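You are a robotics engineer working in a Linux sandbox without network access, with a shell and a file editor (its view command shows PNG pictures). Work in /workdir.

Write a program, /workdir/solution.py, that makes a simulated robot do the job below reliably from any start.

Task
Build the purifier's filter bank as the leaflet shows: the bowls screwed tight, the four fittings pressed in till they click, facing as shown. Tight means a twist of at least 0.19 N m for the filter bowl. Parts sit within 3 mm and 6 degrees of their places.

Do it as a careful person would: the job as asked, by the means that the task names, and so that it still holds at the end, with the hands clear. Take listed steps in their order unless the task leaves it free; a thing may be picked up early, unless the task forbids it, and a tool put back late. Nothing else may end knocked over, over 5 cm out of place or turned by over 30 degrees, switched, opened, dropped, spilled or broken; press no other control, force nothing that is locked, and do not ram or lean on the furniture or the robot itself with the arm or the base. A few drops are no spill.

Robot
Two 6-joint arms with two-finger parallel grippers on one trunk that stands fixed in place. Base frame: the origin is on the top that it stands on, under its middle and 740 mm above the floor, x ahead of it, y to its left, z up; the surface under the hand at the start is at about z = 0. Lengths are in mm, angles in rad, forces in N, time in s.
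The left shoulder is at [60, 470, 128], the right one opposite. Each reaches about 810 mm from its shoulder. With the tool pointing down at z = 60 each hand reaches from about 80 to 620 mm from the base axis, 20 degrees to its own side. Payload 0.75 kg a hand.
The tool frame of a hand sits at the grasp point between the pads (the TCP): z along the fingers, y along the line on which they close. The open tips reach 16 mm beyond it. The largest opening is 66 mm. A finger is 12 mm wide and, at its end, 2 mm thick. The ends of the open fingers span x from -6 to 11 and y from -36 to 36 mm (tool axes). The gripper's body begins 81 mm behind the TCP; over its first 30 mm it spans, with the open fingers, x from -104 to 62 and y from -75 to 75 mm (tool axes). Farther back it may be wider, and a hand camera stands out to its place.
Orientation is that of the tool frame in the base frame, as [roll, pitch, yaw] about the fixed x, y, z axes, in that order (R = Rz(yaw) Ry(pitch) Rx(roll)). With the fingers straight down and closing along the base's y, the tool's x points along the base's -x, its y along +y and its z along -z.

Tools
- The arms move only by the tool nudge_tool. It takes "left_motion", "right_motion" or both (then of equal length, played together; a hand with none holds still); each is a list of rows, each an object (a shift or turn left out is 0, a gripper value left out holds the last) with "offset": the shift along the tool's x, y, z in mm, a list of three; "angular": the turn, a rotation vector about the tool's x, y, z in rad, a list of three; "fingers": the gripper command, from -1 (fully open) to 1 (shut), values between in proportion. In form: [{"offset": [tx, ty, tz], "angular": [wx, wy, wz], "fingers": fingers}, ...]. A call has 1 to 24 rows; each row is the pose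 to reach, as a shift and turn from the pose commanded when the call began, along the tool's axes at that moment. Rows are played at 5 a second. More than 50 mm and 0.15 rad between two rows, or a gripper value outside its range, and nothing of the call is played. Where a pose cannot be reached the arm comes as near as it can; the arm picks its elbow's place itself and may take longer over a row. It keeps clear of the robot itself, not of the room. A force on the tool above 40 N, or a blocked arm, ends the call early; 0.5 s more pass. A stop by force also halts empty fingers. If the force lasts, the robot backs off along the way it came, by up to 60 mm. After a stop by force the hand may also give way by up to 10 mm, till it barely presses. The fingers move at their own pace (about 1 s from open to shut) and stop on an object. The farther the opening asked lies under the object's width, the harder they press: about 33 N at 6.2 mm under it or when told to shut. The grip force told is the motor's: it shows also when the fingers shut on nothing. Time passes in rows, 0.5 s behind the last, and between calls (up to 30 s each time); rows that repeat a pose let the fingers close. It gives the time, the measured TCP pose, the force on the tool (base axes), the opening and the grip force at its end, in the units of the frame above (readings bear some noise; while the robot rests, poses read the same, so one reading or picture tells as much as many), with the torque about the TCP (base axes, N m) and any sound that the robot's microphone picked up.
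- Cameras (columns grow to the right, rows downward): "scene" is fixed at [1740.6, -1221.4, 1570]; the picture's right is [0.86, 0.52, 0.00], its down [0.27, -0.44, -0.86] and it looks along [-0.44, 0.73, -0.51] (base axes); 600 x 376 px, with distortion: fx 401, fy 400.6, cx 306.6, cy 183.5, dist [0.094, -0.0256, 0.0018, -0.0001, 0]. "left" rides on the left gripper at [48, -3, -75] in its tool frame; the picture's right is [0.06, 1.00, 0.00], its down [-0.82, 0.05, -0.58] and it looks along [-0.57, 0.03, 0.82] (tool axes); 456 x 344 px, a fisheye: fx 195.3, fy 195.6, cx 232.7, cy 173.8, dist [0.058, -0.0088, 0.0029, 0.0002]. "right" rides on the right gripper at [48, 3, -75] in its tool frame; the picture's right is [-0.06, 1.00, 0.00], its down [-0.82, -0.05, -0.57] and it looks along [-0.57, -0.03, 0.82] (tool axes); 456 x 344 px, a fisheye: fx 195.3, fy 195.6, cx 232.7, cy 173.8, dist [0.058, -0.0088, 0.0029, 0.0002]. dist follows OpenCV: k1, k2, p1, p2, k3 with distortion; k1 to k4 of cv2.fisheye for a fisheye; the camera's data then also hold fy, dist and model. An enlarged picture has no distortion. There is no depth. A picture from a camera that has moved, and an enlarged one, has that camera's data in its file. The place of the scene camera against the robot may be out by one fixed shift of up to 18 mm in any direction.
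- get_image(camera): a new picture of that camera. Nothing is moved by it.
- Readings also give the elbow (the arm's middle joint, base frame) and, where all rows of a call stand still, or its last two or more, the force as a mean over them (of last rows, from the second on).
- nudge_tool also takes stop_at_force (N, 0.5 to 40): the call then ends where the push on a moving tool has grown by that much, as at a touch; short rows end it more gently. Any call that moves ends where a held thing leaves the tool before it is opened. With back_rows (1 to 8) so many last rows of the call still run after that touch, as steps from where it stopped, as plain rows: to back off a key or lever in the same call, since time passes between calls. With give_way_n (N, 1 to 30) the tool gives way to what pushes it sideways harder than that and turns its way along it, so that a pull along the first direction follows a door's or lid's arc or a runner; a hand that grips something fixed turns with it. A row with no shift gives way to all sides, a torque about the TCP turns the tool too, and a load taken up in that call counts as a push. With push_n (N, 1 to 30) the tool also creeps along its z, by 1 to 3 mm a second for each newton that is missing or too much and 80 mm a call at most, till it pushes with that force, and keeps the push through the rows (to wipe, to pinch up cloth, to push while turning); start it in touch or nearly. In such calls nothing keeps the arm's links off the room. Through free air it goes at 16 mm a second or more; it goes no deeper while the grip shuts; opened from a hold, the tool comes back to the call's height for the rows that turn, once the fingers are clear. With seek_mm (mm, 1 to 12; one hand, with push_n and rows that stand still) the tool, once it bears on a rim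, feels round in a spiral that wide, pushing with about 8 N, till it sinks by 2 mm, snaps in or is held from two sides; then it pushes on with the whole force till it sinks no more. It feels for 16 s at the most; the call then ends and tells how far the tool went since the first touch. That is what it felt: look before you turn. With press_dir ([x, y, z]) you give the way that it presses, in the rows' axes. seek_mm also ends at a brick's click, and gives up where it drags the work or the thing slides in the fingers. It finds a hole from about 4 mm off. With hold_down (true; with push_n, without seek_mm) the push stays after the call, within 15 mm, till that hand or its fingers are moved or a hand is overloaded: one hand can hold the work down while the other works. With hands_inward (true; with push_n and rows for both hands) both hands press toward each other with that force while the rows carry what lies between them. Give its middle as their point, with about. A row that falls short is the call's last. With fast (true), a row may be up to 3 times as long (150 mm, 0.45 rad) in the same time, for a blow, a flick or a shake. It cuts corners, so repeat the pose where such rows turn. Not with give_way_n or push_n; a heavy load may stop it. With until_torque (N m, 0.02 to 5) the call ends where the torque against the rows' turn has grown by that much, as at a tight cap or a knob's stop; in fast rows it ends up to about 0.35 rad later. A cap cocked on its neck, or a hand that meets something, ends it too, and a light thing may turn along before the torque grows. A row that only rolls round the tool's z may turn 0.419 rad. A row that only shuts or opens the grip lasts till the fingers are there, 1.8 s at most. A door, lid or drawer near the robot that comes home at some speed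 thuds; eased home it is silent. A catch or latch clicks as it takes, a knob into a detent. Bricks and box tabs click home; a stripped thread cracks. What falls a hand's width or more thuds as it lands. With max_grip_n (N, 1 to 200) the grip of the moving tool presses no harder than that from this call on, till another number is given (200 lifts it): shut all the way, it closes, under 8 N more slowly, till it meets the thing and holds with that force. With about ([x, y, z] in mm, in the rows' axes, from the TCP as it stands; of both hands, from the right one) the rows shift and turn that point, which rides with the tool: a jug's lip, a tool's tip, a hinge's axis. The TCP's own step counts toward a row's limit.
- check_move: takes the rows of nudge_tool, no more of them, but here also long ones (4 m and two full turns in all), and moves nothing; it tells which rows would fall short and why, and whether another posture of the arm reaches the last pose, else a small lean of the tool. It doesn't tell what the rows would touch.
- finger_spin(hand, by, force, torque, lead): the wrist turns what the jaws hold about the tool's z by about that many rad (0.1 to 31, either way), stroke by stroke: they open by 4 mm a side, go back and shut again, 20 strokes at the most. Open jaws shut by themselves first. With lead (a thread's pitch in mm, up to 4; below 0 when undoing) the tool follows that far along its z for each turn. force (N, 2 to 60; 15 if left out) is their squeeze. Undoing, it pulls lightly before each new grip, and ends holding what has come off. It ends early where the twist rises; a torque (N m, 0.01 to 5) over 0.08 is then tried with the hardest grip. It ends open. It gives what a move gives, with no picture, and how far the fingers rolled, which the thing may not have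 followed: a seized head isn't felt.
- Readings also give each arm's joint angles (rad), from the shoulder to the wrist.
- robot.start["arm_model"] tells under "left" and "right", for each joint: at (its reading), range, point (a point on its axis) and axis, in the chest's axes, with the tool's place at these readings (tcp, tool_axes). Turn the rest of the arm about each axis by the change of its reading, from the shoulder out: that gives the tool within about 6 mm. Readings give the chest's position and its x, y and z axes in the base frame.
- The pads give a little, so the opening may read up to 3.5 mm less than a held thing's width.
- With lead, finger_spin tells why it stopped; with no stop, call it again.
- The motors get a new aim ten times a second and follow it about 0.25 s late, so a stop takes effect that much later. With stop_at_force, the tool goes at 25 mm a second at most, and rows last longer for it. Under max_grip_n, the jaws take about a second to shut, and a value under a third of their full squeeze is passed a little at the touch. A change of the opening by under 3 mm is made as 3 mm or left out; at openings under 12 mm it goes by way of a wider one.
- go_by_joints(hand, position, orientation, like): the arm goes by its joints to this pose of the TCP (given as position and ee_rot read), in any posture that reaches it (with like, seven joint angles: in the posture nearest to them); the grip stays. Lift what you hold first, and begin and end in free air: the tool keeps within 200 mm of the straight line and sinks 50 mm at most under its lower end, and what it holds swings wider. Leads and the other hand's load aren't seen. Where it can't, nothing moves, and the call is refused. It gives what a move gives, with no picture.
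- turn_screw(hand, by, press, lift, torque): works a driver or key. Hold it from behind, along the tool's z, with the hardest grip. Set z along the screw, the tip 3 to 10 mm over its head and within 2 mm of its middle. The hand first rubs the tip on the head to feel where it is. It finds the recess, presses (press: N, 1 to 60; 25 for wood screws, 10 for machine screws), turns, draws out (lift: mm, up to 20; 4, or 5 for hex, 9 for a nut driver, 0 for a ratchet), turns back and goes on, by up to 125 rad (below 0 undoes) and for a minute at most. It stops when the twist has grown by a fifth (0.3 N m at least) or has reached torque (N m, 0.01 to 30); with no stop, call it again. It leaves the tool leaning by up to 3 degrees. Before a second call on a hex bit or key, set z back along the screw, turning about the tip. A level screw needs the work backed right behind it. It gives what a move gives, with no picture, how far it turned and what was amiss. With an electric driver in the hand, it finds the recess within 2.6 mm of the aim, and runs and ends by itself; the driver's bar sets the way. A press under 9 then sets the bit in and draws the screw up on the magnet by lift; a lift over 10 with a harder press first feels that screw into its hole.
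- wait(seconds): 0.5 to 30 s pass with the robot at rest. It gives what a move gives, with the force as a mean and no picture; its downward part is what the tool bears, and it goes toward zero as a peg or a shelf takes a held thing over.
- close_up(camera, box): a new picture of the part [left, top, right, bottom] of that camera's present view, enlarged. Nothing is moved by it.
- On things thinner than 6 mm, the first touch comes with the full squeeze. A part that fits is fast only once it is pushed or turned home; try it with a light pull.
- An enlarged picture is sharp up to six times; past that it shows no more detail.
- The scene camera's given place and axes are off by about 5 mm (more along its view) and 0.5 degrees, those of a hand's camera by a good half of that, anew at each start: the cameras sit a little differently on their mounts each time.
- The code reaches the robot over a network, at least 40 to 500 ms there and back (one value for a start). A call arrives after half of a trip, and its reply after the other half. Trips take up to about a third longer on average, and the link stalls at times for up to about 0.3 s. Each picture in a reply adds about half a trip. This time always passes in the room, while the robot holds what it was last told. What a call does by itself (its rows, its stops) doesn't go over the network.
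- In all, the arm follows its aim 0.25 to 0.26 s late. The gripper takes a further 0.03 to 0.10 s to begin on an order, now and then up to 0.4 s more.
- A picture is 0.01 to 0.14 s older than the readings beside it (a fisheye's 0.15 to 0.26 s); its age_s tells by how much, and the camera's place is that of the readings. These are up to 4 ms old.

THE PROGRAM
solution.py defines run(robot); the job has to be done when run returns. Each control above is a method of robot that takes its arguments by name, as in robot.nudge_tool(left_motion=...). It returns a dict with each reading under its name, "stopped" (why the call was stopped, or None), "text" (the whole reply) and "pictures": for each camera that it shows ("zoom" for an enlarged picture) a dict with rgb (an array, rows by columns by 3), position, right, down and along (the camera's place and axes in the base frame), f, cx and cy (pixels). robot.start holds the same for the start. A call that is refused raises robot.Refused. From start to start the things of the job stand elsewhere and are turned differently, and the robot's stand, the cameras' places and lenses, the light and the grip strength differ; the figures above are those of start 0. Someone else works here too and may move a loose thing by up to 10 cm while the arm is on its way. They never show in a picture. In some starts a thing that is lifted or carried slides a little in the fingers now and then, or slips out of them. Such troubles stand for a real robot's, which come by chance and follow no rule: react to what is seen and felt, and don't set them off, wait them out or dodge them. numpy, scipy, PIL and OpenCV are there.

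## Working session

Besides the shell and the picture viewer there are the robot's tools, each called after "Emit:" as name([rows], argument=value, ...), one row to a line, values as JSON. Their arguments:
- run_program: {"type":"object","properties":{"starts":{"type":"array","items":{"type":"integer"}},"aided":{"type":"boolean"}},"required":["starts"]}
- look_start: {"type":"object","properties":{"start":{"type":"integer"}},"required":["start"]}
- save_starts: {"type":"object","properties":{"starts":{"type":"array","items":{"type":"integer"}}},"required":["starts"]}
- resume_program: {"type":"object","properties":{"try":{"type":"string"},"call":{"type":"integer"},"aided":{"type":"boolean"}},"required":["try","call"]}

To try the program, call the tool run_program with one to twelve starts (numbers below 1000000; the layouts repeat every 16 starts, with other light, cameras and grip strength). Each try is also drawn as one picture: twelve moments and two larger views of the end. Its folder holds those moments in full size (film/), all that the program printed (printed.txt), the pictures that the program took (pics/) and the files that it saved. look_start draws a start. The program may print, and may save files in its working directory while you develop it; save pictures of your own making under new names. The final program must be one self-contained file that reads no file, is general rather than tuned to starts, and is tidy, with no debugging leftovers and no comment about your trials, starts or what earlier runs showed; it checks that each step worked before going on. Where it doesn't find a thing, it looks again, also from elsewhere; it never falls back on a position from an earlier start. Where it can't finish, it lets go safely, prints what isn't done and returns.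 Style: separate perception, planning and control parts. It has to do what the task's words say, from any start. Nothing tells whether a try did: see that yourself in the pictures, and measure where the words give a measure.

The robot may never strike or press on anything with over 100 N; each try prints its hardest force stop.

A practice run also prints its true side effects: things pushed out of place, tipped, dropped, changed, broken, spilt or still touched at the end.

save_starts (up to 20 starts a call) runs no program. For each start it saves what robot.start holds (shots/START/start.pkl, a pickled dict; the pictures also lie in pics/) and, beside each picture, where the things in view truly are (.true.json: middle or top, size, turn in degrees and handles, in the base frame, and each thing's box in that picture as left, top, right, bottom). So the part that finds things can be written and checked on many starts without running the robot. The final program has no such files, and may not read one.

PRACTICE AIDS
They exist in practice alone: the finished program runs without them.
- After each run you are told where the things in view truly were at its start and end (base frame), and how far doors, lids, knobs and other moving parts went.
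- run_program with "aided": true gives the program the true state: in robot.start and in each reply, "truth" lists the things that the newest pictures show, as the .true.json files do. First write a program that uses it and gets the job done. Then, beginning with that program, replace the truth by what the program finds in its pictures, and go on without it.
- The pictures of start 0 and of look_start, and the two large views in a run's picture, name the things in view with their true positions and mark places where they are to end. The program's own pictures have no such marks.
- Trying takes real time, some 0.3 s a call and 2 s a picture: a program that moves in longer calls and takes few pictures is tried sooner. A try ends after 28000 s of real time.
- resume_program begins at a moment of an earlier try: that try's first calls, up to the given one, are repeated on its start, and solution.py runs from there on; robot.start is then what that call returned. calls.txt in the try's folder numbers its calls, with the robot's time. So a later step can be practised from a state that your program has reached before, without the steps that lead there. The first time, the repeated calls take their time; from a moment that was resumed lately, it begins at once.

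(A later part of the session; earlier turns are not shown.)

```bash
cd /workdir; sed -n 8,34p src/22_hand*; cat src/30_vision* src/35_search*
```

```text
                   [-50.0, -29.0, 30.0, 5.6, 29.0], [-60.0, -24.0, 26.0, 6.5, 29.0], [-75.0, -19.0, 22.0, 6.5, 29.0]])
TIP_X, TIP_Z, TIP_HALF_WIDTH = 2.5, 15.5, 5.0
PADS = np.array([[TIP_X, 0.0, z] for z in (-5.0, 5.0, TIP_Z)])
# Boxes round the rail, its plate, the two cameras and the wrist: the spans of x, y and z.
HAND_BOXES = [((-18, 18), (-75, 75), (-102, -75)), ((-32, 30), (-45, 45), (-104, -94)),
              ((37, 61), (-11, 11), (-94, -73)), ((-112, -58), (-22, 22), (-140, -96)),
              ((-38, 28), (-30, 30), (-200, -104))]


def finger_section(z, opening, side, grown=0.0, count=2):
    low, high, inner, outer = (np.interp(-z, -FINGER[:, 0], column) for column in FINGER.T[1:])
    return np.array([[x, side * (opening / 2 + y), z] for x in np.linspace(low - grown, high + grown, count)
                     for y in (inner - grown, outer + grown)])


def finger_pieces(opening, grown=0.0):
    return [np.vstack([finger_section(z + grown, opening, side, grown) for z in pair])
            for side in (-1, 1) for pair in zip(FINGER[:-1, 0], FINGER[1:, 0])]


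def box_points(spans, step):
    """Points on the faces of a box."""
    axes = [np.linspace(low, high, int((high - low) / step) + 2) for low, high in spans]
    grid = np.array(list(product(*axes)))
    return grid[((grid == grid.min(0)) | (grid == grid.max(0))).any(1)]


# ======================================================================================
# Perception: pictures and the fitting of edges
# ======================================================================================


def camera_pose(picture):
    axes = np.array([picture["right"], picture["down"], picture["along"]], float).T
    return Pose(picture["position"], Rotation.from_matrix(axes).as_matrix())


def lens_pixels(picture, pose, points):
    """Where points appear in a camera's own, distorted picture."""
    x, y, z = pose.local(points).T
    k = picture["dist"]
    if picture["model"] == "fisheye":
        radius = np.hypot(x, y) + 1e-9
        angle = np.arctan2(radius, z)
        scale = angle * (1 + sum(k[i] * angle ** (2 * i + 2) for i in range(4))) / radius
    else:
        square = (x * x + y * y) / z ** 2
        scale = (1 + k[0] * square + k[1] * square ** 2) / z
    return np.c_[picture["cx"] + picture["f"] * x * scale, picture["cy"] + picture["fy"] * y * scale]


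class View:
    """An undistorted picture and the camera's pose as well as it is known."""

    def __init__(self, picture, pose, cast=np.zeros(3)):
        self.rgb = np.clip((picture["rgb"] + 10.0) * np.exp(-cast) - 10, 0, 255).astype(np.float32)
        self.f, self.centre = picture["f"], np.array([picture["cx"], picture["cy"]])
        self.pose = pose
        self.clear = np.ones(self.rgb.shape[:2], np.uint8)

    def pixels(self, points):
        local = self.pose.local(points)
        return self.centre + self.f * local[..., :2] / np.maximum(local[..., 2:], 1e-3)

    def rays(self, pixels):
        flat = (np.asarray(pixels, float) - self.centre) / self.f
        return unit(flat @ self.pose.R[:, :2].T + self.pose.axis)

    def on_level(self, pixels, z):
        rays = self.rays(pixels)
        return self.pose.p + rays * (z - self.pose.p[2]) / rays[..., 2:]

    def sample(self, image, pixels):
        """An image's values at a two-dimensional array of pixels."""
        grid = np.clip(pixels, -1e4, 1e4).astype(np.float32)
        return cv2.remap(image, grid[..., 0], grid[..., 1], cv2.INTER_LINEAR, borderMode=cv2.BORDER_REPLICATE)

    def shows(self, pixels):
        """Which pixels lie in the picture and are not covered by the robot's own hand."""
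        height, width = self.clear.shape
        u, v = np.moveaxis(np.clip(np.round(pixels), -1, 1e4).astype(int), -1, 0)
        inside = (u >= 3) & (u < width - 3) & (v >= 3) & (v < height - 3)
        return inside & (self.clear[np.clip(v, 0, height - 1), np.clip(u, 0, width - 1)] > 0)

    def cover(self, corners, mask):
        """Clears a mask within the outline of a convex thing."""
        depth = self.pose.local(corners)[:, 2] - 15
        front, back = depth > 0, depth <= 0
        if front.any():
            share = depth[front, None] / (depth[front, None] - depth[back])
            cuts = corners[front, None] + share[..., None] * (corners[back] - corners[front, None])
            pixels = self.pixels(np.vstack([corners[front], cuts.reshape(-1, 3)]))
            cv2.fillConvexPoly(mask, cv2.convexHull(np.clip(pixels, -3e4, 3e4).astype(np.int32)), 0)


def visible_edges(view, body, others, spacing=8.0):
    """A body's edge points in view, some pixels apart, with their directions."""
    eye = view.pose.p
    step = spacing * np.linalg.norm(body.pose.p - eye) / view.f
    points, tangents = body.shape.edges(body.pose.local(eye), step)
    keep = ~body.shape.hides(points, body.pose.local(eye), -0.25)
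    points, tangents = body.pose.at(points[keep]), tangents[keep] @ body.pose.R.T
    keep = view.shows(view.pixels(points))
    for other in others:
        if other is not body:
            keep &= ~other.shape.hides(other.pose.local(points), other.pose.local(eye), 0.6)
    return points[keep], tangents[keep]


def edge_normals(view, points, tangents):
    along = unit(view.pixels(points + 0.05 * tangents) - view.pixels(points))
    return np.c_[along[:, 1], -along[:, 0]]


def nearest_edges(view, pixels, normals, reach):
    """For each pixel: how far along its normal the likeliest edge lies, and if one does."""
    steps = np.arange(-reach - 3, reach + 4)
    line = pixels[:, None] + steps[None, :, None] * normals[:, None]
    sideways = normals[:, None, ::-1] * [-1, 1]
    profile = np.mean([view.sample(view.rgb, line + k * sideways) for k in range(-2, 3)], axis=0)
    slope = np.linalg.norm(gaussian_filter1d(profile, 1.0, axis=1, order=1), axis=2) / np.sqrt(3)
    before, middle, after = slope[:, :-2], slope[:, 1:-1], slope[:, 2:]
    peak = (middle > before) & (middle >= after) & (middle > 1.8) & (np.abs(steps[1:-1]) <= reach)
    score = peak * np.sqrt(middle) * np.exp(-2.0 * (steps[1:-1] / reach) ** 2)
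    best = (np.arange(len(pixels)), score.argmax(1))
    fraction = 0.5 * (before[best] - after[best]) / (before[best] - 2 * middle[best] + after[best] - 1e-9)
    return steps[1:-1][best[1]] + np.clip(fraction, -1, 1), score[best] > 0


@dataclass
class Fit:
    """How well a body's edges were found: their number in view, the share that was met, the
    squared distance gone in units of the spread, and the information that they give on the pose."""

    count: int = 0
    share: float = 0.0
    surprise: float = 0.0
    information: np.ndarray = field(default_factory=lambda: np.zeros((6, 6)))


def fit_body(view, body, others=(), reaches=(10, 6, 4, 3), prior=None):
    """Moves a body, within its spread about a prior pose, till its edges lie on the picture's."""
    prior = prior or body.pose
    weights = np.linalg.lstsq(body.spread, prior.twist_to(body.pose), rcond=None)[0]
    fit = Fit()
    for reach in reaches:
        points, tangents = visible_edges(view, body, others)
        if len(points) < 8:
            return Fit()
        normals = edge_normals(view, points, tangents)
        offsets, found = nearest_edges(view, view.pixels(points), normals, reach)
        local = view.pose.local(points)
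        slope = np.c_[normals, -(normals * local[:, :2]).sum(1) / local[:, 2]] * view.f / local[:, 2:]
        slope = slope @ view.pose.R.T
        jacobian = np.c_[slope, np.cross(points - body.pose.p, slope)]
        design, change = jacobian @ body.spread, np.zeros(len(weights))
        for scale in np.geomspace(reach / 2, max(0.5, reach / 8), 6):
            trust = found / (1 + ((offsets - design @ change) / scale) ** 2) / 1.5 ** 2
            normal = design.T @ (trust[:, None] * design) + np.eye(len(weights))
            change = np.linalg.solve(normal, design.T @ (trust * offsets) - weights)
        weights = weights + change
        body.pose = prior.twisted(body.spread @ weights)
        met = found & (np.abs(offsets - design @ change) < np.clip(0.2 * view.f / local[:, 2], 1.0, 1.6))
        fit = Fit(len(points), float(met.mean()), weights @ weights, jacobian.T @ (trust[:, None] * jacobian))
    return fit


# --------------------------------------------------------------------------------------
# Finding the head
# --------------------------------------------------------------------------------------

HEAD_AREA = np.array([[240, -330], [760, 330]])


def plan_view(view, area, z, step=1.0):
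    """The picture laid flat on a level plane (rows along x), and where it shows that plane."""
    x, y = np.meshgrid(*(np.arange(low, high, step) for low, high in area.T), indexing="ij")
    pixels = view.pixels(np.stack([x, y, np.full(x.shape, z)], axis=-1))
    return view.sample(cv2.GaussianBlur(view.rgb, (0, 0), 0.8), pixels), view.shows(pixels)


def ring_response(slopes, radius, width):
    """For each cell: how much brighter it gets outward across a ring round that cell."""
    half = int(radius + 3 * width + 1)
    x, y = np.mgrid[-half:half + 1, -half:half + 1]
    distance = np.hypot(x, y) + 1e-6
    ring = np.exp(-0.5 * ((distance - radius) / width) ** 2)
    ring /= ring.sum() * distance
    return sum(cv2.filter2D(slope, -1, (ring * d).astype(np.float32)) for slope, d in zip(slopes, (x, y)))


def head_marks(view):
    """The middles of the collars and ports in the head's frame, and their pixels."""
    flat, shown = plan_view(view, HEAD_AREA, COLLAR_TOP - 1)
    slopes = np.gradient(cv2.GaussianBlur(np.log(flat.min(2) + 30), (0, 0), 1))
    slopes = [slope * shown / (np.hypot(*slopes) + 0.015) for slope in slopes]
    white = cv2.blur(((flat.min(2) > 0.4 * flat.max(2)) & (flat.min(2) > 70)).astype(np.float32), (15, 15))
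    scales = (0.92, 1.0, 1.08)
    collars = white * np.max([ring_response(slopes, 26.5 * s, 1.3) - 0.5 * ring_response(slopes, 34 * s, 1.3)
                              for s in scales], axis=0)
    holes = white * np.clip(ring_response(slopes, 5, 1), 0, 1)
    marks = np.array([(*xy, COLLAR_TOP) for xy in SOCKETS] + [(*xy, PORT_TOP) for xy in PORTS])
    maps = [collars] * 3 + [holes] * 4
    slack = [np.pad(maximum_filter(m, 13), 160) for m in (collars, holes)]
    rows, columns = collars.shape
    best = (-1.0, None)
    for yaw in np.arange(-40, 41, 2) * DEG:
        for scale in scales:
            cells = np.round(scale * marks @ turn(Z * yaw).T)[:, :2].astype(int) + 160
            total = sum(slack[i >= 3][x:x + rows:2, y:y + columns:2] for i, (x, y) in enumerate(cells))
            if total.max() > best[0]:
                best = (total.max(), cells - 160 + 2 * np.array(np.unravel_index(total.argmax(), total.shape)))
    found = []
    for mark, response, cell in zip(marks, maps, best[1]):
        corner = np.maximum(cell - 6, 0)
        patch = response[corner[0]:corner[0] + 13, corner[1]:corner[1] + 13]
        if patch.size and patch.max() > 0.3:
            xy = HEAD_AREA[0] + corner + np.unravel_index(patch.argmax(), patch.shape)
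            found.append((mark, view.pixels(np.r_[xy, COLLAR_TOP - 1])))
    return found


def colour_cast(view, head):
    """The tint that a view gives to the white head: the logarithms of its colours against green."""
    outside = np.ones_like(view.clear)
    view.cover(head.at(list(product((-52, 52), (-128, 128), [DECK]))), outside)
    pixels = cv2.blur(view.rgb, (3, 3))[(outside == 0) & (view.clear > 0)]
    levels = np.log(pixels[(pixels.max(1) < 215) & (pixels.min(1) > 70)] + 10)
    return np.median(levels - levels[:, 1:2], axis=0) if len(levels) > 300 else np.zeros(3)


def find_head(view, others=()):
    """Searches a picture for the head. Gives its body and the fit, or None."""
    found = head_marks(view)
    if len(found) < 5:
        return None
    marks, pixels = (np.array(part) for part in zip(*found))
    flat = view.on_level(pixels, COLLAR_TOP - 1)
    a, b = ((p - p.mean(0))[:, :2] @ [1, 1j] for p in (marks, flat))
    axes = turn(Z * np.angle((b * a.conj()).sum()))
    guess = Pose((flat.mean(0) - axes @ marks.mean(0)) * [1, 1, 0], axes)
    sigmas = np.array([20, 20, 15, 0.08, 0.08, 0.08])
    solved = least_squares(lambda w: np.r_[(view.pixels(guess.twisted(w * sigmas).at(marks)) - pixels).ravel(), 2 * w],
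                           np.zeros(6), loss="soft_l1", f_scale=2)
    body = Body(HEAD.shape, guess.twisted(solved.x * sigmas), np.diag(sigmas / 2))
    return body, fit_body(view, body, others, (8, 6, 4, 3, 3))
# --------------------------------------------------------------------------------------
# Searching pictures for things that rest on the table or a tray
# --------------------------------------------------------------------------------------


@dataclass
class Rest:
    """A way in which a thing rests, with the yaws and the step in mm by which it is searched."""

    pose: Pose
    yaws: np.ndarray = field(default_factory=lambda: np.zeros(1))
    step: float = 3.0

    @property
    def yaw_step(self):
        return np.ptp(self.yaws[:2])


def ramp(value, low, high):
    return np.clip((value - low) / (high - low), 0, 1)


def colour_map(rgb, colour):
    """How well each pixel fits a colour, from 0 to 1."""
    r, g, b = np.moveaxis(np.log(cv2.GaussianBlur(rgb, (0, 0), 0.8) + 10), -1, 0)
    brightest, darkest = np.maximum(np.maximum(r, g), b), np.minimum(np.minimum(r, g), b)
    if colour == "red":
        return ramp(r - np.maximum(g, b), 0.3, 0.5)
    if colour == "green":
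        return ramp(g - np.maximum(r, b), 0.03, 0.12)
    if colour == "blue":
        return ramp(b - r, 0.22, 0.4) * ramp(b - g, 0.0, 0.1)
    if colour == "yellow":
        return ramp(g - b, 0.33, 0.5) * ramp(np.abs(r - g - 0.15), 0.3, 0.18)
    plain = ramp(brightest - darkest, 0.4, 0.25)
    level = brightest - np.percentile(brightest, 75)
    if colour == "black":
        return plain * ramp(level, -0.45, -0.8)
    if colour == "white":
        return plain * ramp(darkest - np.percentile(brightest, 75), -0.45, -0.15)
    if colour == "clear":
        return ramp(r - b, 0.22, 0.08) * ramp(b - r, 0.4, 0.25) * ramp(level, -1.1, -0.7)
    return plain * (0.5 + 0.5 * ramp(level, -1.0, -0.5))


class Clues:
    """A view's edges and colours, without what known things account for."""

    def __init__(self, view, known=()):
        self.view, self.free, self.maps = view, view.clear.copy(), {}
        smooth = cv2.GaussianBlur(view.rgb, (0, 0), 1.0)
        dx, dy = (cv2.Sobel(smooth, cv2.CV_32F, *order) for order in ((1, 0), (0, 1)))
        thin = cv2.Canny(dx.astype(np.int16), dy.astype(np.int16), 14, 26, L2gradient=True) > 0
        doubled = np.dstack([(dx * dx - dy * dy).sum(2), 2 * (dx * dy).sum(2)])
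        strength = np.linalg.norm(doubled, axis=2)
        self.edges = (doubled * (thin / (strength + 1500))[..., None]).astype(np.float32)
        for body in known:
            self.explain(body)

    def explain(self, body):
        for corners in body.shape.hulls(1.5):
            self.view.cover(body.pose.at(corners), self.free)
        self.maps = {}

    def map(self, key):
        """A colour's map, or for a number the edges' directions spread by so many pixels. The
        last channel tells where the map counts."""
        if key not in self.maps:
            if isinstance(key, str):
                values = colour_map(self.view.rgb, key)[..., None]
            else:
                values = cv2.GaussianBlur(self.edges, (0, 0), key) * key * 2.5
                values /= np.maximum(np.linalg.norm(values, axis=2, keepdims=True), 1)
            self.maps[key] = np.dstack([values * self.free[..., None], self.free]).astype(np.float32)
        return self.maps[key]

    def sample(self, key, pixels):
        grid = np.clip(pixels, -1e4, 1e4).astype(np.float32)
        return cv2.remap(self.map(key), grid, None, cv2.INTER_LINEAR, borderMode=cv2.BORDER_CONSTANT)

    def support(self, pixels, normals, spread):
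        """For each row of pixels: the shares that lie on edges with these normals, and that count."""
        found = self.sample(float(np.clip(np.round(2 * spread) / 2, 1.5, 16)), pixels)
        x, y = normals.T
        return np.array([found[..., 0] * (x * x - y * y) + found[..., 1] * 2 * x * y, found[..., 2]]).mean(2)

    def support_at(self, points, tangents, shifts, blur):
        spread = blur * self.view.f / np.linalg.norm(points.mean(0) - self.view.pose.p)
        normals = edge_normals(self.view, points, tangents)
        return self.support(self.view.pixels(points + shifts[:, None]), normals, spread)


def match(clues, kind, pose, shifts, blur):
    """How well a kind of thing, at a pose moved by each of some shifts, fits all views."""
    shape = kind.shape
    paint = pose.at(shape.paint) + shifts[:, None]
    samples = [clue.sample(kind.colour, clue.view.pixels(paint)).mean(1) for clue in clues]
    coloured, seen = np.sum(samples, axis=0).T
    score = ramp(coloured / (seen + 0.05), 0.2, 0.75)
    if score.max() < 0.2:
        return 0 * score
    clues = [clue for clue, sample in zip(clues, samples) if sample[:, 1].max() > 0]
    if shape.grain:
        met, seen = sum(clue.support_at(pose.at(shape.grain), pose.axis, shifts, 4.0) for clue in clues)
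        score *= ramp(met / (seen + 0.2), 0.0, 0.35)
    total = 0
    for clue in clues:
        eye = pose.local(clue.view.pose.p)
        points, tangents = shape.edges(eye, shape.spacing)
        keep = ~shape.hides(points, eye, -0.25)
        total = total + clue.support_at(pose.at(points[keep]), tangents[keep] @ pose.R.T, shifts, blur)
    return score * total[0] / (total[1] + 0.4)


def level_grid(half, step):
    line = np.arange(-half, half + 1e-6, step)
    return np.stack(np.meshgrid(line, line, [0.0]), axis=-1).reshape(-1, 3)


def polish(clues, kind, pose, step, yaw_step):
    """The best match near a pose, and the pose that gives it."""
    for scale in (1.0, 0.4):
        shifts, tried = level_grid(2 * step * scale, step * scale / 2), []
        for yaw in np.array([-0.6, -0.3, 0, 0.3, 0.6]) * yaw_step * scale if yaw_step else [0]:
            turned = pose.turned_about(pose.at(kind.middle), Z * yaw)
            scores = match(clues, kind, turned, shifts, max(1.2, step * scale * 0.6))
            tried.append((scores.max(), turned.shifted(shifts[scores.argmax()])))
        score, pose = max(tried, key=lambda pair: pair[0])
    return score, pose


def search(clues, kind, rests, area, count=1, least=0.2):
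    """Up to so many things of a kind, in some rests within an area, as pairs of score and pose."""
    candidates = []
    for rest in rests:
        half = 7 * rest.step
        shifts = level_grid(half, rest.step)
        xs, ys = (np.arange(low + half, high + half, 2 * half + rest.step) for low, high in np.transpose(area))
        for yaw in rest.yaws:
            for middle in ((x, y, 0) for x in xs for y in ys):
                pose = upright(middle, yaw) @ rest.pose
                scores = match(clues, kind, pose, shifts, 0.6 * rest.step)
                candidates.append((scores.max(), pose.shifted(shifts[scores.argmax()]), rest))
    candidates = sorted((c for c in candidates if c[0] > 0.4 * least), key=lambda c: -c[0])[:8 + 4 * count]
    found = []
    while len(found) < count and candidates:
        polished = [(*polish(clues, kind, pose, rest.step, rest.yaw_step), rest) for _, pose, rest in candidates]
        polished.sort(key=lambda c: -c[0])
        score, pose, _ = polished[0]
        if score < least:
            break
        found.append((score, pose))
        for clue in clues:
            clue.explain(Body(kind.shape, pose))
        candidates = [c for c in polished if c[0] > 0.7 * least
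                      and np.linalg.norm(c[1].at(kind.middle) - pose.at(kind.middle)) > 1.8 * kind.radius]
    return found


def locate(view, body, others=()):
    """Tries a body all over its spread, and leaves it where its edges fit the picture best."""
    prior = body.pose
    points, tangents = visible_edges(view, body, others)
    if len(points) < 8:
        return Fit()
    pixels, normals = view.pixels(points), edge_normals(view, points, tangents)
    moves = np.array([(view.pixels(points + 0.01 * (twist[:3] + np.cross(twist[3:], points - prior.p))) - pixels)
                      / 0.01 for twist in body.spread.T])
    _, sizes, ways = np.linalg.svd((moves * normals).sum(2).T / np.sqrt(len(points)), full_matrices=False)
    sizes, ways = sizes[:3], ways[:3]
    step = 1.5
    while np.prod(2 * np.floor(3 * sizes / step) + 1) > 9000:
        step *= 1.15
    lines = [np.arange(-count, count + 1) * step / size for size, count in zip(sizes, np.floor(3 * sizes / step))]
    weights = np.stack(np.meshgrid(*lines), axis=-1).reshape(-1, len(sizes)) @ ways
    weights = weights[np.linalg.norm(weights, axis=1) < 3.3]
    met, seen = Clues(view).support(pixels + np.tensordot(weights, moves, 1), normals, 1.2 * step)
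    scores = met / (seen + 0.2) - 0.006 * (weights ** 2).sum(1)
    starts = [np.zeros(len(moves))]
    for _ in range(4):
        starts.append(weights[scores.argmax()])
        scores[np.linalg.norm((weights - starts[-1]) @ ways.T * sizes, axis=1) < 3 * step] = -9
    results = []
    for start in starts:
        body.pose = prior.twisted(body.spread @ start)
        fit = fit_body(view, body, others, (int(3 * step + 4), 6, 4, 3, 3), prior)
        results.append((fit.share * min(1, fit.count / len(points)) - 0.004 * fit.surprise, fit, body.pose))
    _, fit, body.pose = max(results, key=lambda result: result[0])
    return fit
```

```bash
cd /workdir; cat src/40_* src/45_* src/50_*
```

```text
# --------------------------------------------------------------------------------------
# Calibration: where a hand and its camera truly are
# --------------------------------------------------------------------------------------


class ArmModel:
    """Turns an arm's readings into true poses. Its errors are an offset of each joint, a sag
    of shoulder and elbow that grows with the reach, and a shift and turn of the camera."""

    SIGMAS = np.r_[[0.035, 0.015, 0.015, 0.07, 0.03, 0.05], [0.006, 0.004], [3.5] * 3, [0.008] * 3]

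    def __init__(self, kinematics, mount):
        self.kinematics, self.nominal_mount = kinematics, mount
        self.errors = np.zeros(len(self.SIGMAS))

    def offsets(self, q):
        forearm = np.sin(q[1] + q[2])
        load = np.array([0, np.sin(q[1] + 0.2) + forearm - 1.5, forearm - 1, 0, 0, 0])
        return self.errors[:6] + load * np.r_[0, self.errors[6:8], 0, 0, 0]

    def tool(self, q):
        """The tool's true pose at these readings."""
        return self.kinematics.forward(q + self.offsets(q))

    def readings(self, tool):
        """The readings at which the tool truly has this pose."""
        q = self.kinematics.inverse(tool)
        return q - self.offsets(q)

    @property
    def mount(self):
        return self.nominal_mount.twisted(self.errors[8:])

    def readings_of(self, picture):
        return self.kinematics.inverse(camera_pose(picture) @ self.nominal_mount.inverse())


@dataclass
class Sighting:
    """The head as one hand's camera saw it: its pose in the camera's frame, with the square
    root of the information on that pose."""

    model: ArmModel
    q: np.ndarray
    seen: Pose
    weight: np.ndarray

    @classmethod
    def of(cls, model, q, view, body, fit):
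        floor = np.diag(np.r_[[0.25] * 3, [0.0015] * 3] ** 2)
        covariance = np.linalg.inv(fit.information + 1e-6 * np.eye(6)) + floor
        weight = np.linalg.cholesky(np.linalg.inv(covariance)).T
        return cls(model, q, view.pose.inverse() @ body.pose, weight)

    def residual(self, head):
        return self.weight @ head.twist_to(self.model.tool(self.q) @ self.model.mount @ self.seen)


def calibrate(models, sightings, head):
    """Sets the arms' errors so that all sightings agree on one head that stands on the table.
    Gives that head's pose and each sighting's misfit."""
    count = len(ArmModel.SIGMAS)

    def apply(weights):
        for i, model in enumerate(models):
            model.errors = weights[3 + i * count:3 + (i + 1) * count] * ArmModel.SIGMAS
        return upright([*weights[:2], 0], weights[2] / 200)

    def residuals(weights):
        pose = apply(weights)
        misfits = [sighting.residual(pose) for sighting in sightings]
        return np.concatenate([m / (1 + m @ m / 40) ** 0.35 for m in misfits] + [weights[3:]])

    start = np.concatenate([head.p[:2], [head.yaw * 200]] + [m.errors / ArmModel.SIGMAS for m in models])
    head = apply(least_squares(residuals, start, max_nfev=25, ftol=1e-4).x)
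    return head, [float(np.linalg.norm(sighting.residual(head))) for sighting in sightings]
# --------------------------------------------------------------------------------------
# Keeping the world up to date
# --------------------------------------------------------------------------------------

# The match from which on a search believes in a thing, in the order in which they are searched for.
LEAST_MATCH = {SEAL: 0.45, OUTLET: 0.14, INLET: 0.12, STOPPER: 0.3, CAP: 0.35, MINERAL: 0.38, CARBON: 0.38,
               TUBE: 0.38, GAUGE: 0.28, SEDIMENT: 0.4, BOWL: 0.2}
# The share of its edges and the match from which on a close view shows a part, and the share that leaves no doubt.
LEAST_FIT = {SEAL: (0.5, 0.18), OUTLET: (0.56, 0.18), INLET: (0.56, 0.18), STOPPER: (0.45, 0.18), CAP: (0.45, 0.15),
             MINERAL: (0.42, 0.25), CARBON: (0.42, 0.25), TUBE: (0.48, 0.28), GAUGE: (0.46, 0.18), SEDIMENT: (0.42, 0.18),
             BOWL: (0.33, 0.08)}
SURE_SHARE = 0.66
LEAFLET_AREA = [[200, -220], [440, 220]]


def rests(kind, as_laid_out):
    """The ways in which a kind of part may rest: as on its tray, or in any way."""
    turned = 20 if as_laid_out else 80 if kind is GAUGE else 180
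    yaws = [0] if kind.facing is None else kind.facing / DEG + np.arange(-turned, turned + 1, 20)
    found = [Rest(Pose(Z * (HOLDER_FLOOR if kind.clicks else TRAY_TOP)), np.array(yaws) * DEG)]
    if kind is BOWL or not as_laid_out:
        yaws = np.arange(0, 180 if kind.reversible else 360, 9 if kind.height > 70 else 20) * DEG
        found += [Rest(pose, yaws, 5.0 if kind.height > 70 else 3.5) for pose in kind.lying(TRAY_TOP / 2)]
    return found


def is_met(fit, share, count=20):
    return fit.count >= count and fit.share >= share


def shown(view, kind, pose):
    """How well a view bears out, by colour and edges, that a kind of thing has a pose."""
    return float(match([Clues(view)], kind, pose, np.zeros((1, 3)), 0.6)[0])


def is_seen(view, kind, body, fit):
    least_share, least_match = LEAST_FIT[kind]
    return is_met(fit, least_share, 12) and shown(view, kind, body.pose) > least_match


def dial_first(view, pose):
    """A gauge's pose, turned round if a view shows its black back in the place of its white dial, or the reverse."""
    eye = pose.local(view.pose.p) - DIAL * Z
    pixels = view.pixels(pose.at(circle(DIAL * [np.sign(eye[0]), 1, 1], X, 8, 20)))
    if abs(eye[0]) - DIAL[0] < 0.15 * np.linalg.norm(eye) or not view.shows(pixels).all():
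        return pose
    level = np.median(view.sample(view.rgb, pixels[None])[0].min(1)) / np.percentile(view.rgb.max(2), 75)
    return pose @ upright((0, 0, 0), np.pi) if (level < 0.35 if eye[0] > 0 else level > 0.72) else pose


def likeliest(view, kind, guesses, others=()):
    """The pose of a part that a view bears out best, or None. The first guess has the benefit of the
    doubt, as has a fit that stays near its guess. The others are tried only while none fits well."""
    best = (0.0, None)
    for rank, body in enumerate(guesses):
        prior = body.pose
        fit = locate(view, body, others)
        note('  fit', kind.name, view.index, rank, fit.count, round(fit.share, 2), prior.twist_to(body.pose) * [1, 1, 1, 57, 57, 57], 'match', round(shown(view, kind, body.pose), 2)) if rank < 2 else None  #dev
        if is_seen(view, kind, body, fit):
            doubt = 0.05 * (rank > 0) + 0.012 * np.linalg.norm(body.pose.at(kind.middle) - prior.at(kind.middle))
            best = max(best, (fit.share - doubt, body.pose), key=lambda pair: pair[0])
        if best[0] > SURE_SHARE:
            break
    return best[1]


class Tracker:
    """Brings the world up to date from views."""

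    def __init__(self, world):
        self.world = world
        self.phantoms = []   # things that a search took for parts, and a close look did not

    def find_leaflet(self, views):
        clues = [Clues(view, self.world.bodies()) for view in views]
        found = search(clues, LEAFLET, [Rest(Pose(), np.arange(-30, 31, 4) * DEG, 9.0)], LEAFLET_AREA, least=0.3)
        note('leaflet', [(round(s, 2), p.p, round(p.yaw / DEG)) for s, p in found])  #dev
        self.world.leaflet = found[0][1] if found else None

    def find_parts(self, views, parts, area, as_laid_out):
        """Searches an area for missing parts."""
        clues = [Clues(view, self.world.bodies() + self.phantoms) for view in views]
        for kind, least in LEAST_MATCH.items():
            wanted = [part for part in parts if part.kind is kind]
            found = search(clues, kind, rests(kind, as_laid_out), area, len(wanted), least) if wanted else []
            if wanted: note('found', kind.name, len(wanted), [(round(s, 2), p.p.round(), round(p.axis[2], 1)) for s, p in found])  #dev
            for part, (_, pose) in zip(wanted, found):
                self.world.set(part, pose)

    def note_trays(self):
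        """Takes the trays' pegs, holders and middles from the parts as they are laid out."""
        world = self.world
        standing = [part for part in world.parts if part.pose and part.pose.axis[2] > 0.7]
        world.holders = [Body(HOLDER if part.kind.clicks else PEG, part.pose) for part in standing
                         if part.kind.clicks or part.kind is TUBE]
        rows = [[part.pose.p for part in standing if part.kind in kinds] for kinds in ((SEAL,), (SEDIMENT, CARBON, MINERAL))]
        world.clearings = [np.median(row, axis=0) for row in rows if row]

    def follow_head(self, view, load=None):
        """The head's pose as a view has it, which takes in the errors that the arm has there, or None.
        Where little of it shows, that has to fit the better."""
        world = self.world
        others = world.part_bodies() + ([Body(load.part.kind.shape, view.tool @ load.hold)] if load else [])
        count = len(visible_edges(view, Body(HEAD.shape, world.head), others)[0])
        for shift, yaw in ((3, 0.015), (12, 0.08)) if count >= 45 else ((1.5, 0.007),):
            body = uncertain(HEAD.shape, world.head, shift, shift, 1, 0.004, 0.004, yaw)
            fit = locate(view, body, others)
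            note('head', view.index, fit.count, round(fit.share, 2), world.head.twist_to(body.pose) * [1, 1, 1, 57, 57, 57])  #dev
            if is_met(fit, 0.42, 40) or is_met(fit, 0.58, 12):
                world.head = upright(body.pose.p * [1, 1, 0], body.pose.yaw)
                return body.pose
        return world.head if count < 14 else None

    def follow_loose(self, view, part):
        """Whether a part that rests on a tray or the table is still about where it was."""
        kind, lies = part.kind, part.pose.axis[2] < 0.7
        tilt, yaw = (0.02, 0.1) if lies else (0.01, 0.0 if kind.facing is None else 0.15)
        body = uncertain(kind.shape, part.pose, 4, 4, 1.5, tilt, tilt, yaw, frame=Pose(part.pose.at(kind.middle)))
        pose = likeliest(view, kind, [body], self.world.bodies(part))
        note('loose', kind.name, view.index, pose and part.pose.twist_to(pose) * [1, 1, 1, 57, 57, 57])  #dev
        if pose:
            pose = dial_first(view, pose) if kind is GAUGE else pose
            self.world.set(part, pose if lies else upright(pose.p, pose.yaw))
        return bool(pose)

    def follow_seated(self, view, head, part, anywhere=False):
        """Whether a part is on its seat of the head as this arm sees that. It may sit askew, a fitting
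        may have turned, and if so told it may be stuck anywhere on its way down."""
        kind, z = part.kind, part.pose.p[2]
        ways = [(z, 0, 0.015, 2.5), (z, 0, 0.1, 4)]
        if kind.facing is not None:
            ways += [(z, yaw, 0.015, 2.5) for yaw in sorted(range(-160, 181, 20), key=abs)[1:9 if kind is GAUGE else None]]
        if anywhere:
            ways += [(height, 0, 0.1, 4) for height in np.arange(kind.home, kind.entries[0], 12)]
        spin = 0.0 if kind.facing is None else 0.12
        guesses = (uncertain(kind.shape, head @ upright((*part.seat, height), part.pose.yaw + yaw * DEG),
                             0.6 + 6 * tilt, 0.6 + 6 * tilt, rise, tilt, tilt, spin) for height, yaw, tilt, rise in ways)
        others = [other for other in self.world.with_head_at(head).bodies(part) if kind is not BOWL or other.shape is HEAD.shape]
        pose = likeliest(view, kind, guesses, others)
        if pose:
            part.pose = head.inverse() @ pose
        note('seated', kind.name, view.index, pose and (part.pose.p - [*part.seat, 0], part.pose.axis[:2] * 57, 'yaw', round(part.pose.yaw / DEG, 1)))  #dev
        return bool(pose)

    def follow_load(self, view, load):
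        """Whether a held part is in the hand, and how it lies there."""
        kind, spin = load.part.kind, 0.02 if load.part.kind.facing is None else 0.05
        guesses = (uncertain(kind.shape, view.tool @ load.hold, 2.5 * scale, 0.6, 2.5 * scale, 0.02, 0.06 * scale, spin * scale,
                             frame=view.tool @ Pose(Z * 5)) for scale in ((0.25, 1, 3) if load.seen else (0.7, 3)))
        pose = likeliest(view, kind, guesses)
        hold = pose and view.tool.inverse() @ pose
        note('load', kind.name, view.index, pose and load.hold.twist_to(hold) * [1, 1, 1, 57, 57, 57])  #dev
        if hold and any(kind.shape.contains(hold.local(point), 8) for point in PADS):
            load.hold, load.seen = hold, True
            return True
        return False

# ======================================================================================
# Control
# ======================================================================================


class Trouble(Exception):
    """A step did not work out."""


class Stopped(Trouble):
    """A move was cut short."""


class HeadLost(Trouble):
    """The head has to be searched for."""


class Cramped(Trouble):
    """No arm gets at something with the head where it is."""


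class Hopeless(Exception):
    """The job cannot go on."""


class Link:
    """The calls to the robot, its latest readings and the sounds that it has heard."""

    ROWS_A_CALL = 24

    def __init__(self, robot):
        self.robot, self.readings, self.sounds = robot, robot.start, ""

    def call(self, name, **arguments):
        try:
            reply = getattr(self.robot, name)(**arguments)
        except self.robot.Refused as refusal:
            raise Trouble(f"the robot refused {name}: {refusal}") from None
        if "left_position" in reply:
            self.readings = reply
        self.sounds += str(reply.get("heard", ""))
        return reply

    def nudge(self, motions, opening=None, **options):
        """Sends, for one arm or for both, a list of commanded poses as rows."""
        fingers = {} if opening is None else {"fingers": float(np.clip(1 - 2 * opening / FULL_OPENING, -1, 1))}
        for first in range(0, max(map(len, motions.values())), self.ROWS_A_CALL):
            batches = {arm: poses[first:first + self.ROWS_A_CALL] for arm, poses in motions.items()}
            rows = {f"{arm.side}_motion": [{"offset": step.p.tolist(), "angular": turn_vector(step.R).tolist(), **fingers}
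                                           for step in (arm.commanded.inverse() @ pose for pose in batch)]
                    for arm, batch in batches.items()}
            stopped = self.call("nudge_tool", **rows, **options)["stopped"]
            for arm, batch in batches.items():
                arm.commanded = arm.kinematics.forward(arm.q - arm.sag) if stopped else batch[-1]
                arm.in_step = arm.in_step and not stopped
            if stopped:
                raise Stopped(stopped)


class Arm:
    """Moves one hand along true poses.

    A soft joint rests off its aim by a sag that wanders slowly, and trails it by a friction
    band in the way that it moves. Both are added to the aims, and the sag is learnt anew after
    each move through free air."""

    SAG = np.array([0.0, 0.022, 0.007, 0.0, 0.001, 0.0])
    BAND = np.array([0.002, 0.019, 0.005, 0.0015, 0.003, 0.002])
    STIFFNESS = np.array([200.0, 185.0, 315.0, 95.0, 150.0, 20.0])
    ROW_MM, ROW_RAD, ROW_TIME = 48.0, 0.145, 0.2
    FAST = 190.0
    BLOCKED = 12.0   # the upward force in N that friction alone does not account for
    WIDE_BOX = (112, 4, 352, 204)

    def __init__(self, link, side):
        self.link, self.side, self.sign = link, side, 1 if side == "left" else -1
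        start = link.robot.start
        self.kinematics = Kinematics(np.add(start["chest position"], start["arm_model"][side]["point"][1]))
        self.model = ArmModel(self.kinematics, self.read_pose().inverse() @ camera_pose(start["pictures"][side]))
        self.sag = self.SAG.copy()
        self.commanded, self.in_step = self.read_pose(), False
        self.load, self.cast = None, np.zeros(3)

    # -- readings ------------------------------------------------------------------------

    def reading(self, name):
        return self.link.readings[f"{self.side}_{name}"]

    def read_pose(self):
        return Pose(self.reading("position"), Rotation.from_euler("xyz", self.reading("ee_rot")).as_matrix())

    @property
    def q(self):
        return self.kinematics.inverse(self.read_pose())

    @property
    def tool(self):
        return self.model.tool(self.q)

    @property
    def opening(self):
        return self.reading("grip_width")

    @property
    def twist(self):
        """The torque in N m that resists a clockwise turn about the upright, from the wrist's roll."""
        axis = self.read_pose().axis
        return float(np.dot(self.reading("ft_torque"), axis) / axis[2])

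    def grips(self, width):
        return width - 4.5 < self.opening < width + 2

    def box_round(self, points, border):
        """The part of this hand's picture that takes in some points and some pixels round them."""
        lens = self.link.robot.start["pictures"][self.side]
        size = np.array(lens["rgb"].shape[1::-1])
        pixels = np.clip(lens_pixels(lens, self.tool @ self.model.mount, points), 0, size)
        low, high = pixels.min(0) - border, pixels.max(0) + border
        grow = np.maximum(76 - (high - low), 0) / 2
        return np.r_[np.maximum(low - grow, 0), np.minimum(high + grow, size)]

    def look(self, points=None, border=12):
        """A close view of some points from this hand's camera, or else a wide one."""
        box = self.WIDE_BOX if points is None else self.box_round(points, border)
        picture = self.link.call("close_up", camera=self.side, box=[int(round(b)) for b in box])["pictures"]["zoom"]
        q = self.model.readings_of(picture)
        view = View(picture, self.model.tool(q) @ self.model.mount, self.cast)
        view.q, view.tool = q, self.model.tool(q)
        for piece in finger_pieces(self.opening, 1.5):
            view.cover(view.tool.at(piece), view.clear)
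        return view

    # -- moves ---------------------------------------------------------------------------

    def travel(self, tool):
        """Goes to a pose by the joints, which also makes the commanded pose known."""
        commanded = self.kinematics.forward(self.model.readings(tool) - self.sag)
        reply = self.link.call("go_by_joints", hand=self.side, position=commanded.p.tolist(),
                               orientation=Rotation.from_matrix(commanded.R).as_euler("xyz").tolist())
        self.commanded, self.in_step = commanded, not reply["stopped"]
        if reply["stopped"]:
            self.commanded = self.kinematics.forward(self.q - self.sag)
            raise Stopped(reply["stopped"])

    def aims(self, path):
        """The joints' aims that make them go through some readings."""
        aims, anchor, way = [], self.q, np.zeros(6)
        for q in path:
            moving = np.abs(q - anchor) > 0.0012
            way = np.where(moving, np.sign(q - anchor), way)
            anchor = np.where(moving, q, anchor)
            aims.append(q - self.sag + way * self.BAND)
        return aims

    def play(self, aims, opening=None, **options):
        """Sends joint aims, in rows that are short enough."""
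        poses, last = [], self.commanded
        for aim in aims:
            pose = self.kinematics.forward(aim)
            twist = last.twist_to(pose)
            count = int(max(np.linalg.norm(twist[:3]) / self.ROW_MM, np.linalg.norm(twist[3:]) / self.ROW_RAD)) + 1
            poses += [last.twisted(twist * (i + 1) / count) for i in range(count)]
            last = pose
        self.link.nudge({self: poses}, opening, **options)

    def follow(self, path, rest=1, opening=None, free=True, **options):
        """Goes through joint readings, one a row. A free move is one that is not meant to touch."""
        aims = self.aims(path)
        self.play(aims + aims[-1:] * rest, opening, **options)
        if free and self.reading("wrist_force")[2] > self.BLOCKED:
            raise Stopped(f"the {self.side} hand has met something")
        if free:
            miss = self.q - path[-1]
            self.sag = self.SAG + np.clip(self.sag + 0.6 * miss - self.SAG, -0.012, 0.012)
            self.in_step = self.in_step and np.abs(miss).max() < 0.035

    def line(self, start, end, speed):
        """The readings, one a row, along a straight line."""
        twist = start.twist_to(end)
        count = int(np.ceil(twist_length(twist) / (self.ROW_TIME * speed) - 0.01))
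        return [self.model.readings(start.twisted(twist * (i + 1) / count)) for i in range(count)]

    def arc(self, start, end):
        """The readings, one a row, of a move in which all joints turn evenly."""
        a, b = self.model.readings(start), self.model.readings(end)
        tools = [self.kinematics.forward(q) for q in np.linspace(a, b, 7)]
        longest = max(twist_length(first.twist_to(second)) for first, second in zip(tools, tools[1:]))
        return list(np.linspace(a, b, int(6 * longest / (self.ROW_TIME * self.FAST)) + 2)[1:])

    def move(self, *poses, speed=150.0, **options):
        """Takes the tool along straight lines through these poses."""
        path = [q for a, b in zip((self.tool, *poses), poses) for q in self.line(a, b, speed)]
        self.follow(path or [self.model.readings(poses[-1])], **options)

    def settle(self, tool, point, tolerance, tries=3):
        """Corrects the hand till a point that it carries lies near enough to where this pose puts it."""
        for _ in range(tries):
            if np.linalg.norm(self.tool.at(tool.local(point)) - point) < tolerance:
                return
            self.move(tool)

    def give(self, point, force):
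        """How far the joints give when a point of the hand presses down with a force."""
        return self.kinematics.jacobian(self.q, point)[2] * -force / 1000 / self.STIFFNESS

    def hardness(self, point):
        """The force in N with which a point of the hand presses for each mm that it is held up."""
        return float(-1 / (self.kinematics.jacobian(self.q, point)[2] @ self.give(point, 1.0)))

    def press(self, tools, point, force):
        """Goes through poses, one a row, while a point of the hand presses down with a force."""
        aims = np.array(self.aims([self.model.readings(tool) for tool in tools])) + self.give(point, force)
        self.play([*aims, aims[-1]])

    def relax(self):
        """Takes the strain off the arm, so that it does not spring when it lets go."""
        self.move(self.tool, free=False)

    def grip(self, opening):
        self.link.nudge({self: [self.commanded] * 2}, opening)


def move_together(ends, speed):
    """Takes both hands along straight lines to their ends in the same time."""
    starts = {arm: arm.tool for arm in ends}
    twists = {arm: starts[arm].twist_to(end) for arm, end in ends.items()}
    count = int(max(map(twist_length, twists.values())) / (Arm.ROW_TIME * speed)) + 1
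    shares = [*np.linspace(0, 1, count + 1)[1:], 1.0]
    paths = {arm: [arm.model.readings(starts[arm].twisted(twists[arm] * share)) for share in shares] for arm in ends}
    next(iter(ends)).link.nudge({arm: [arm.kinematics.forward(aim) for aim in arm.aims(paths[arm])] for arm in ends})
```

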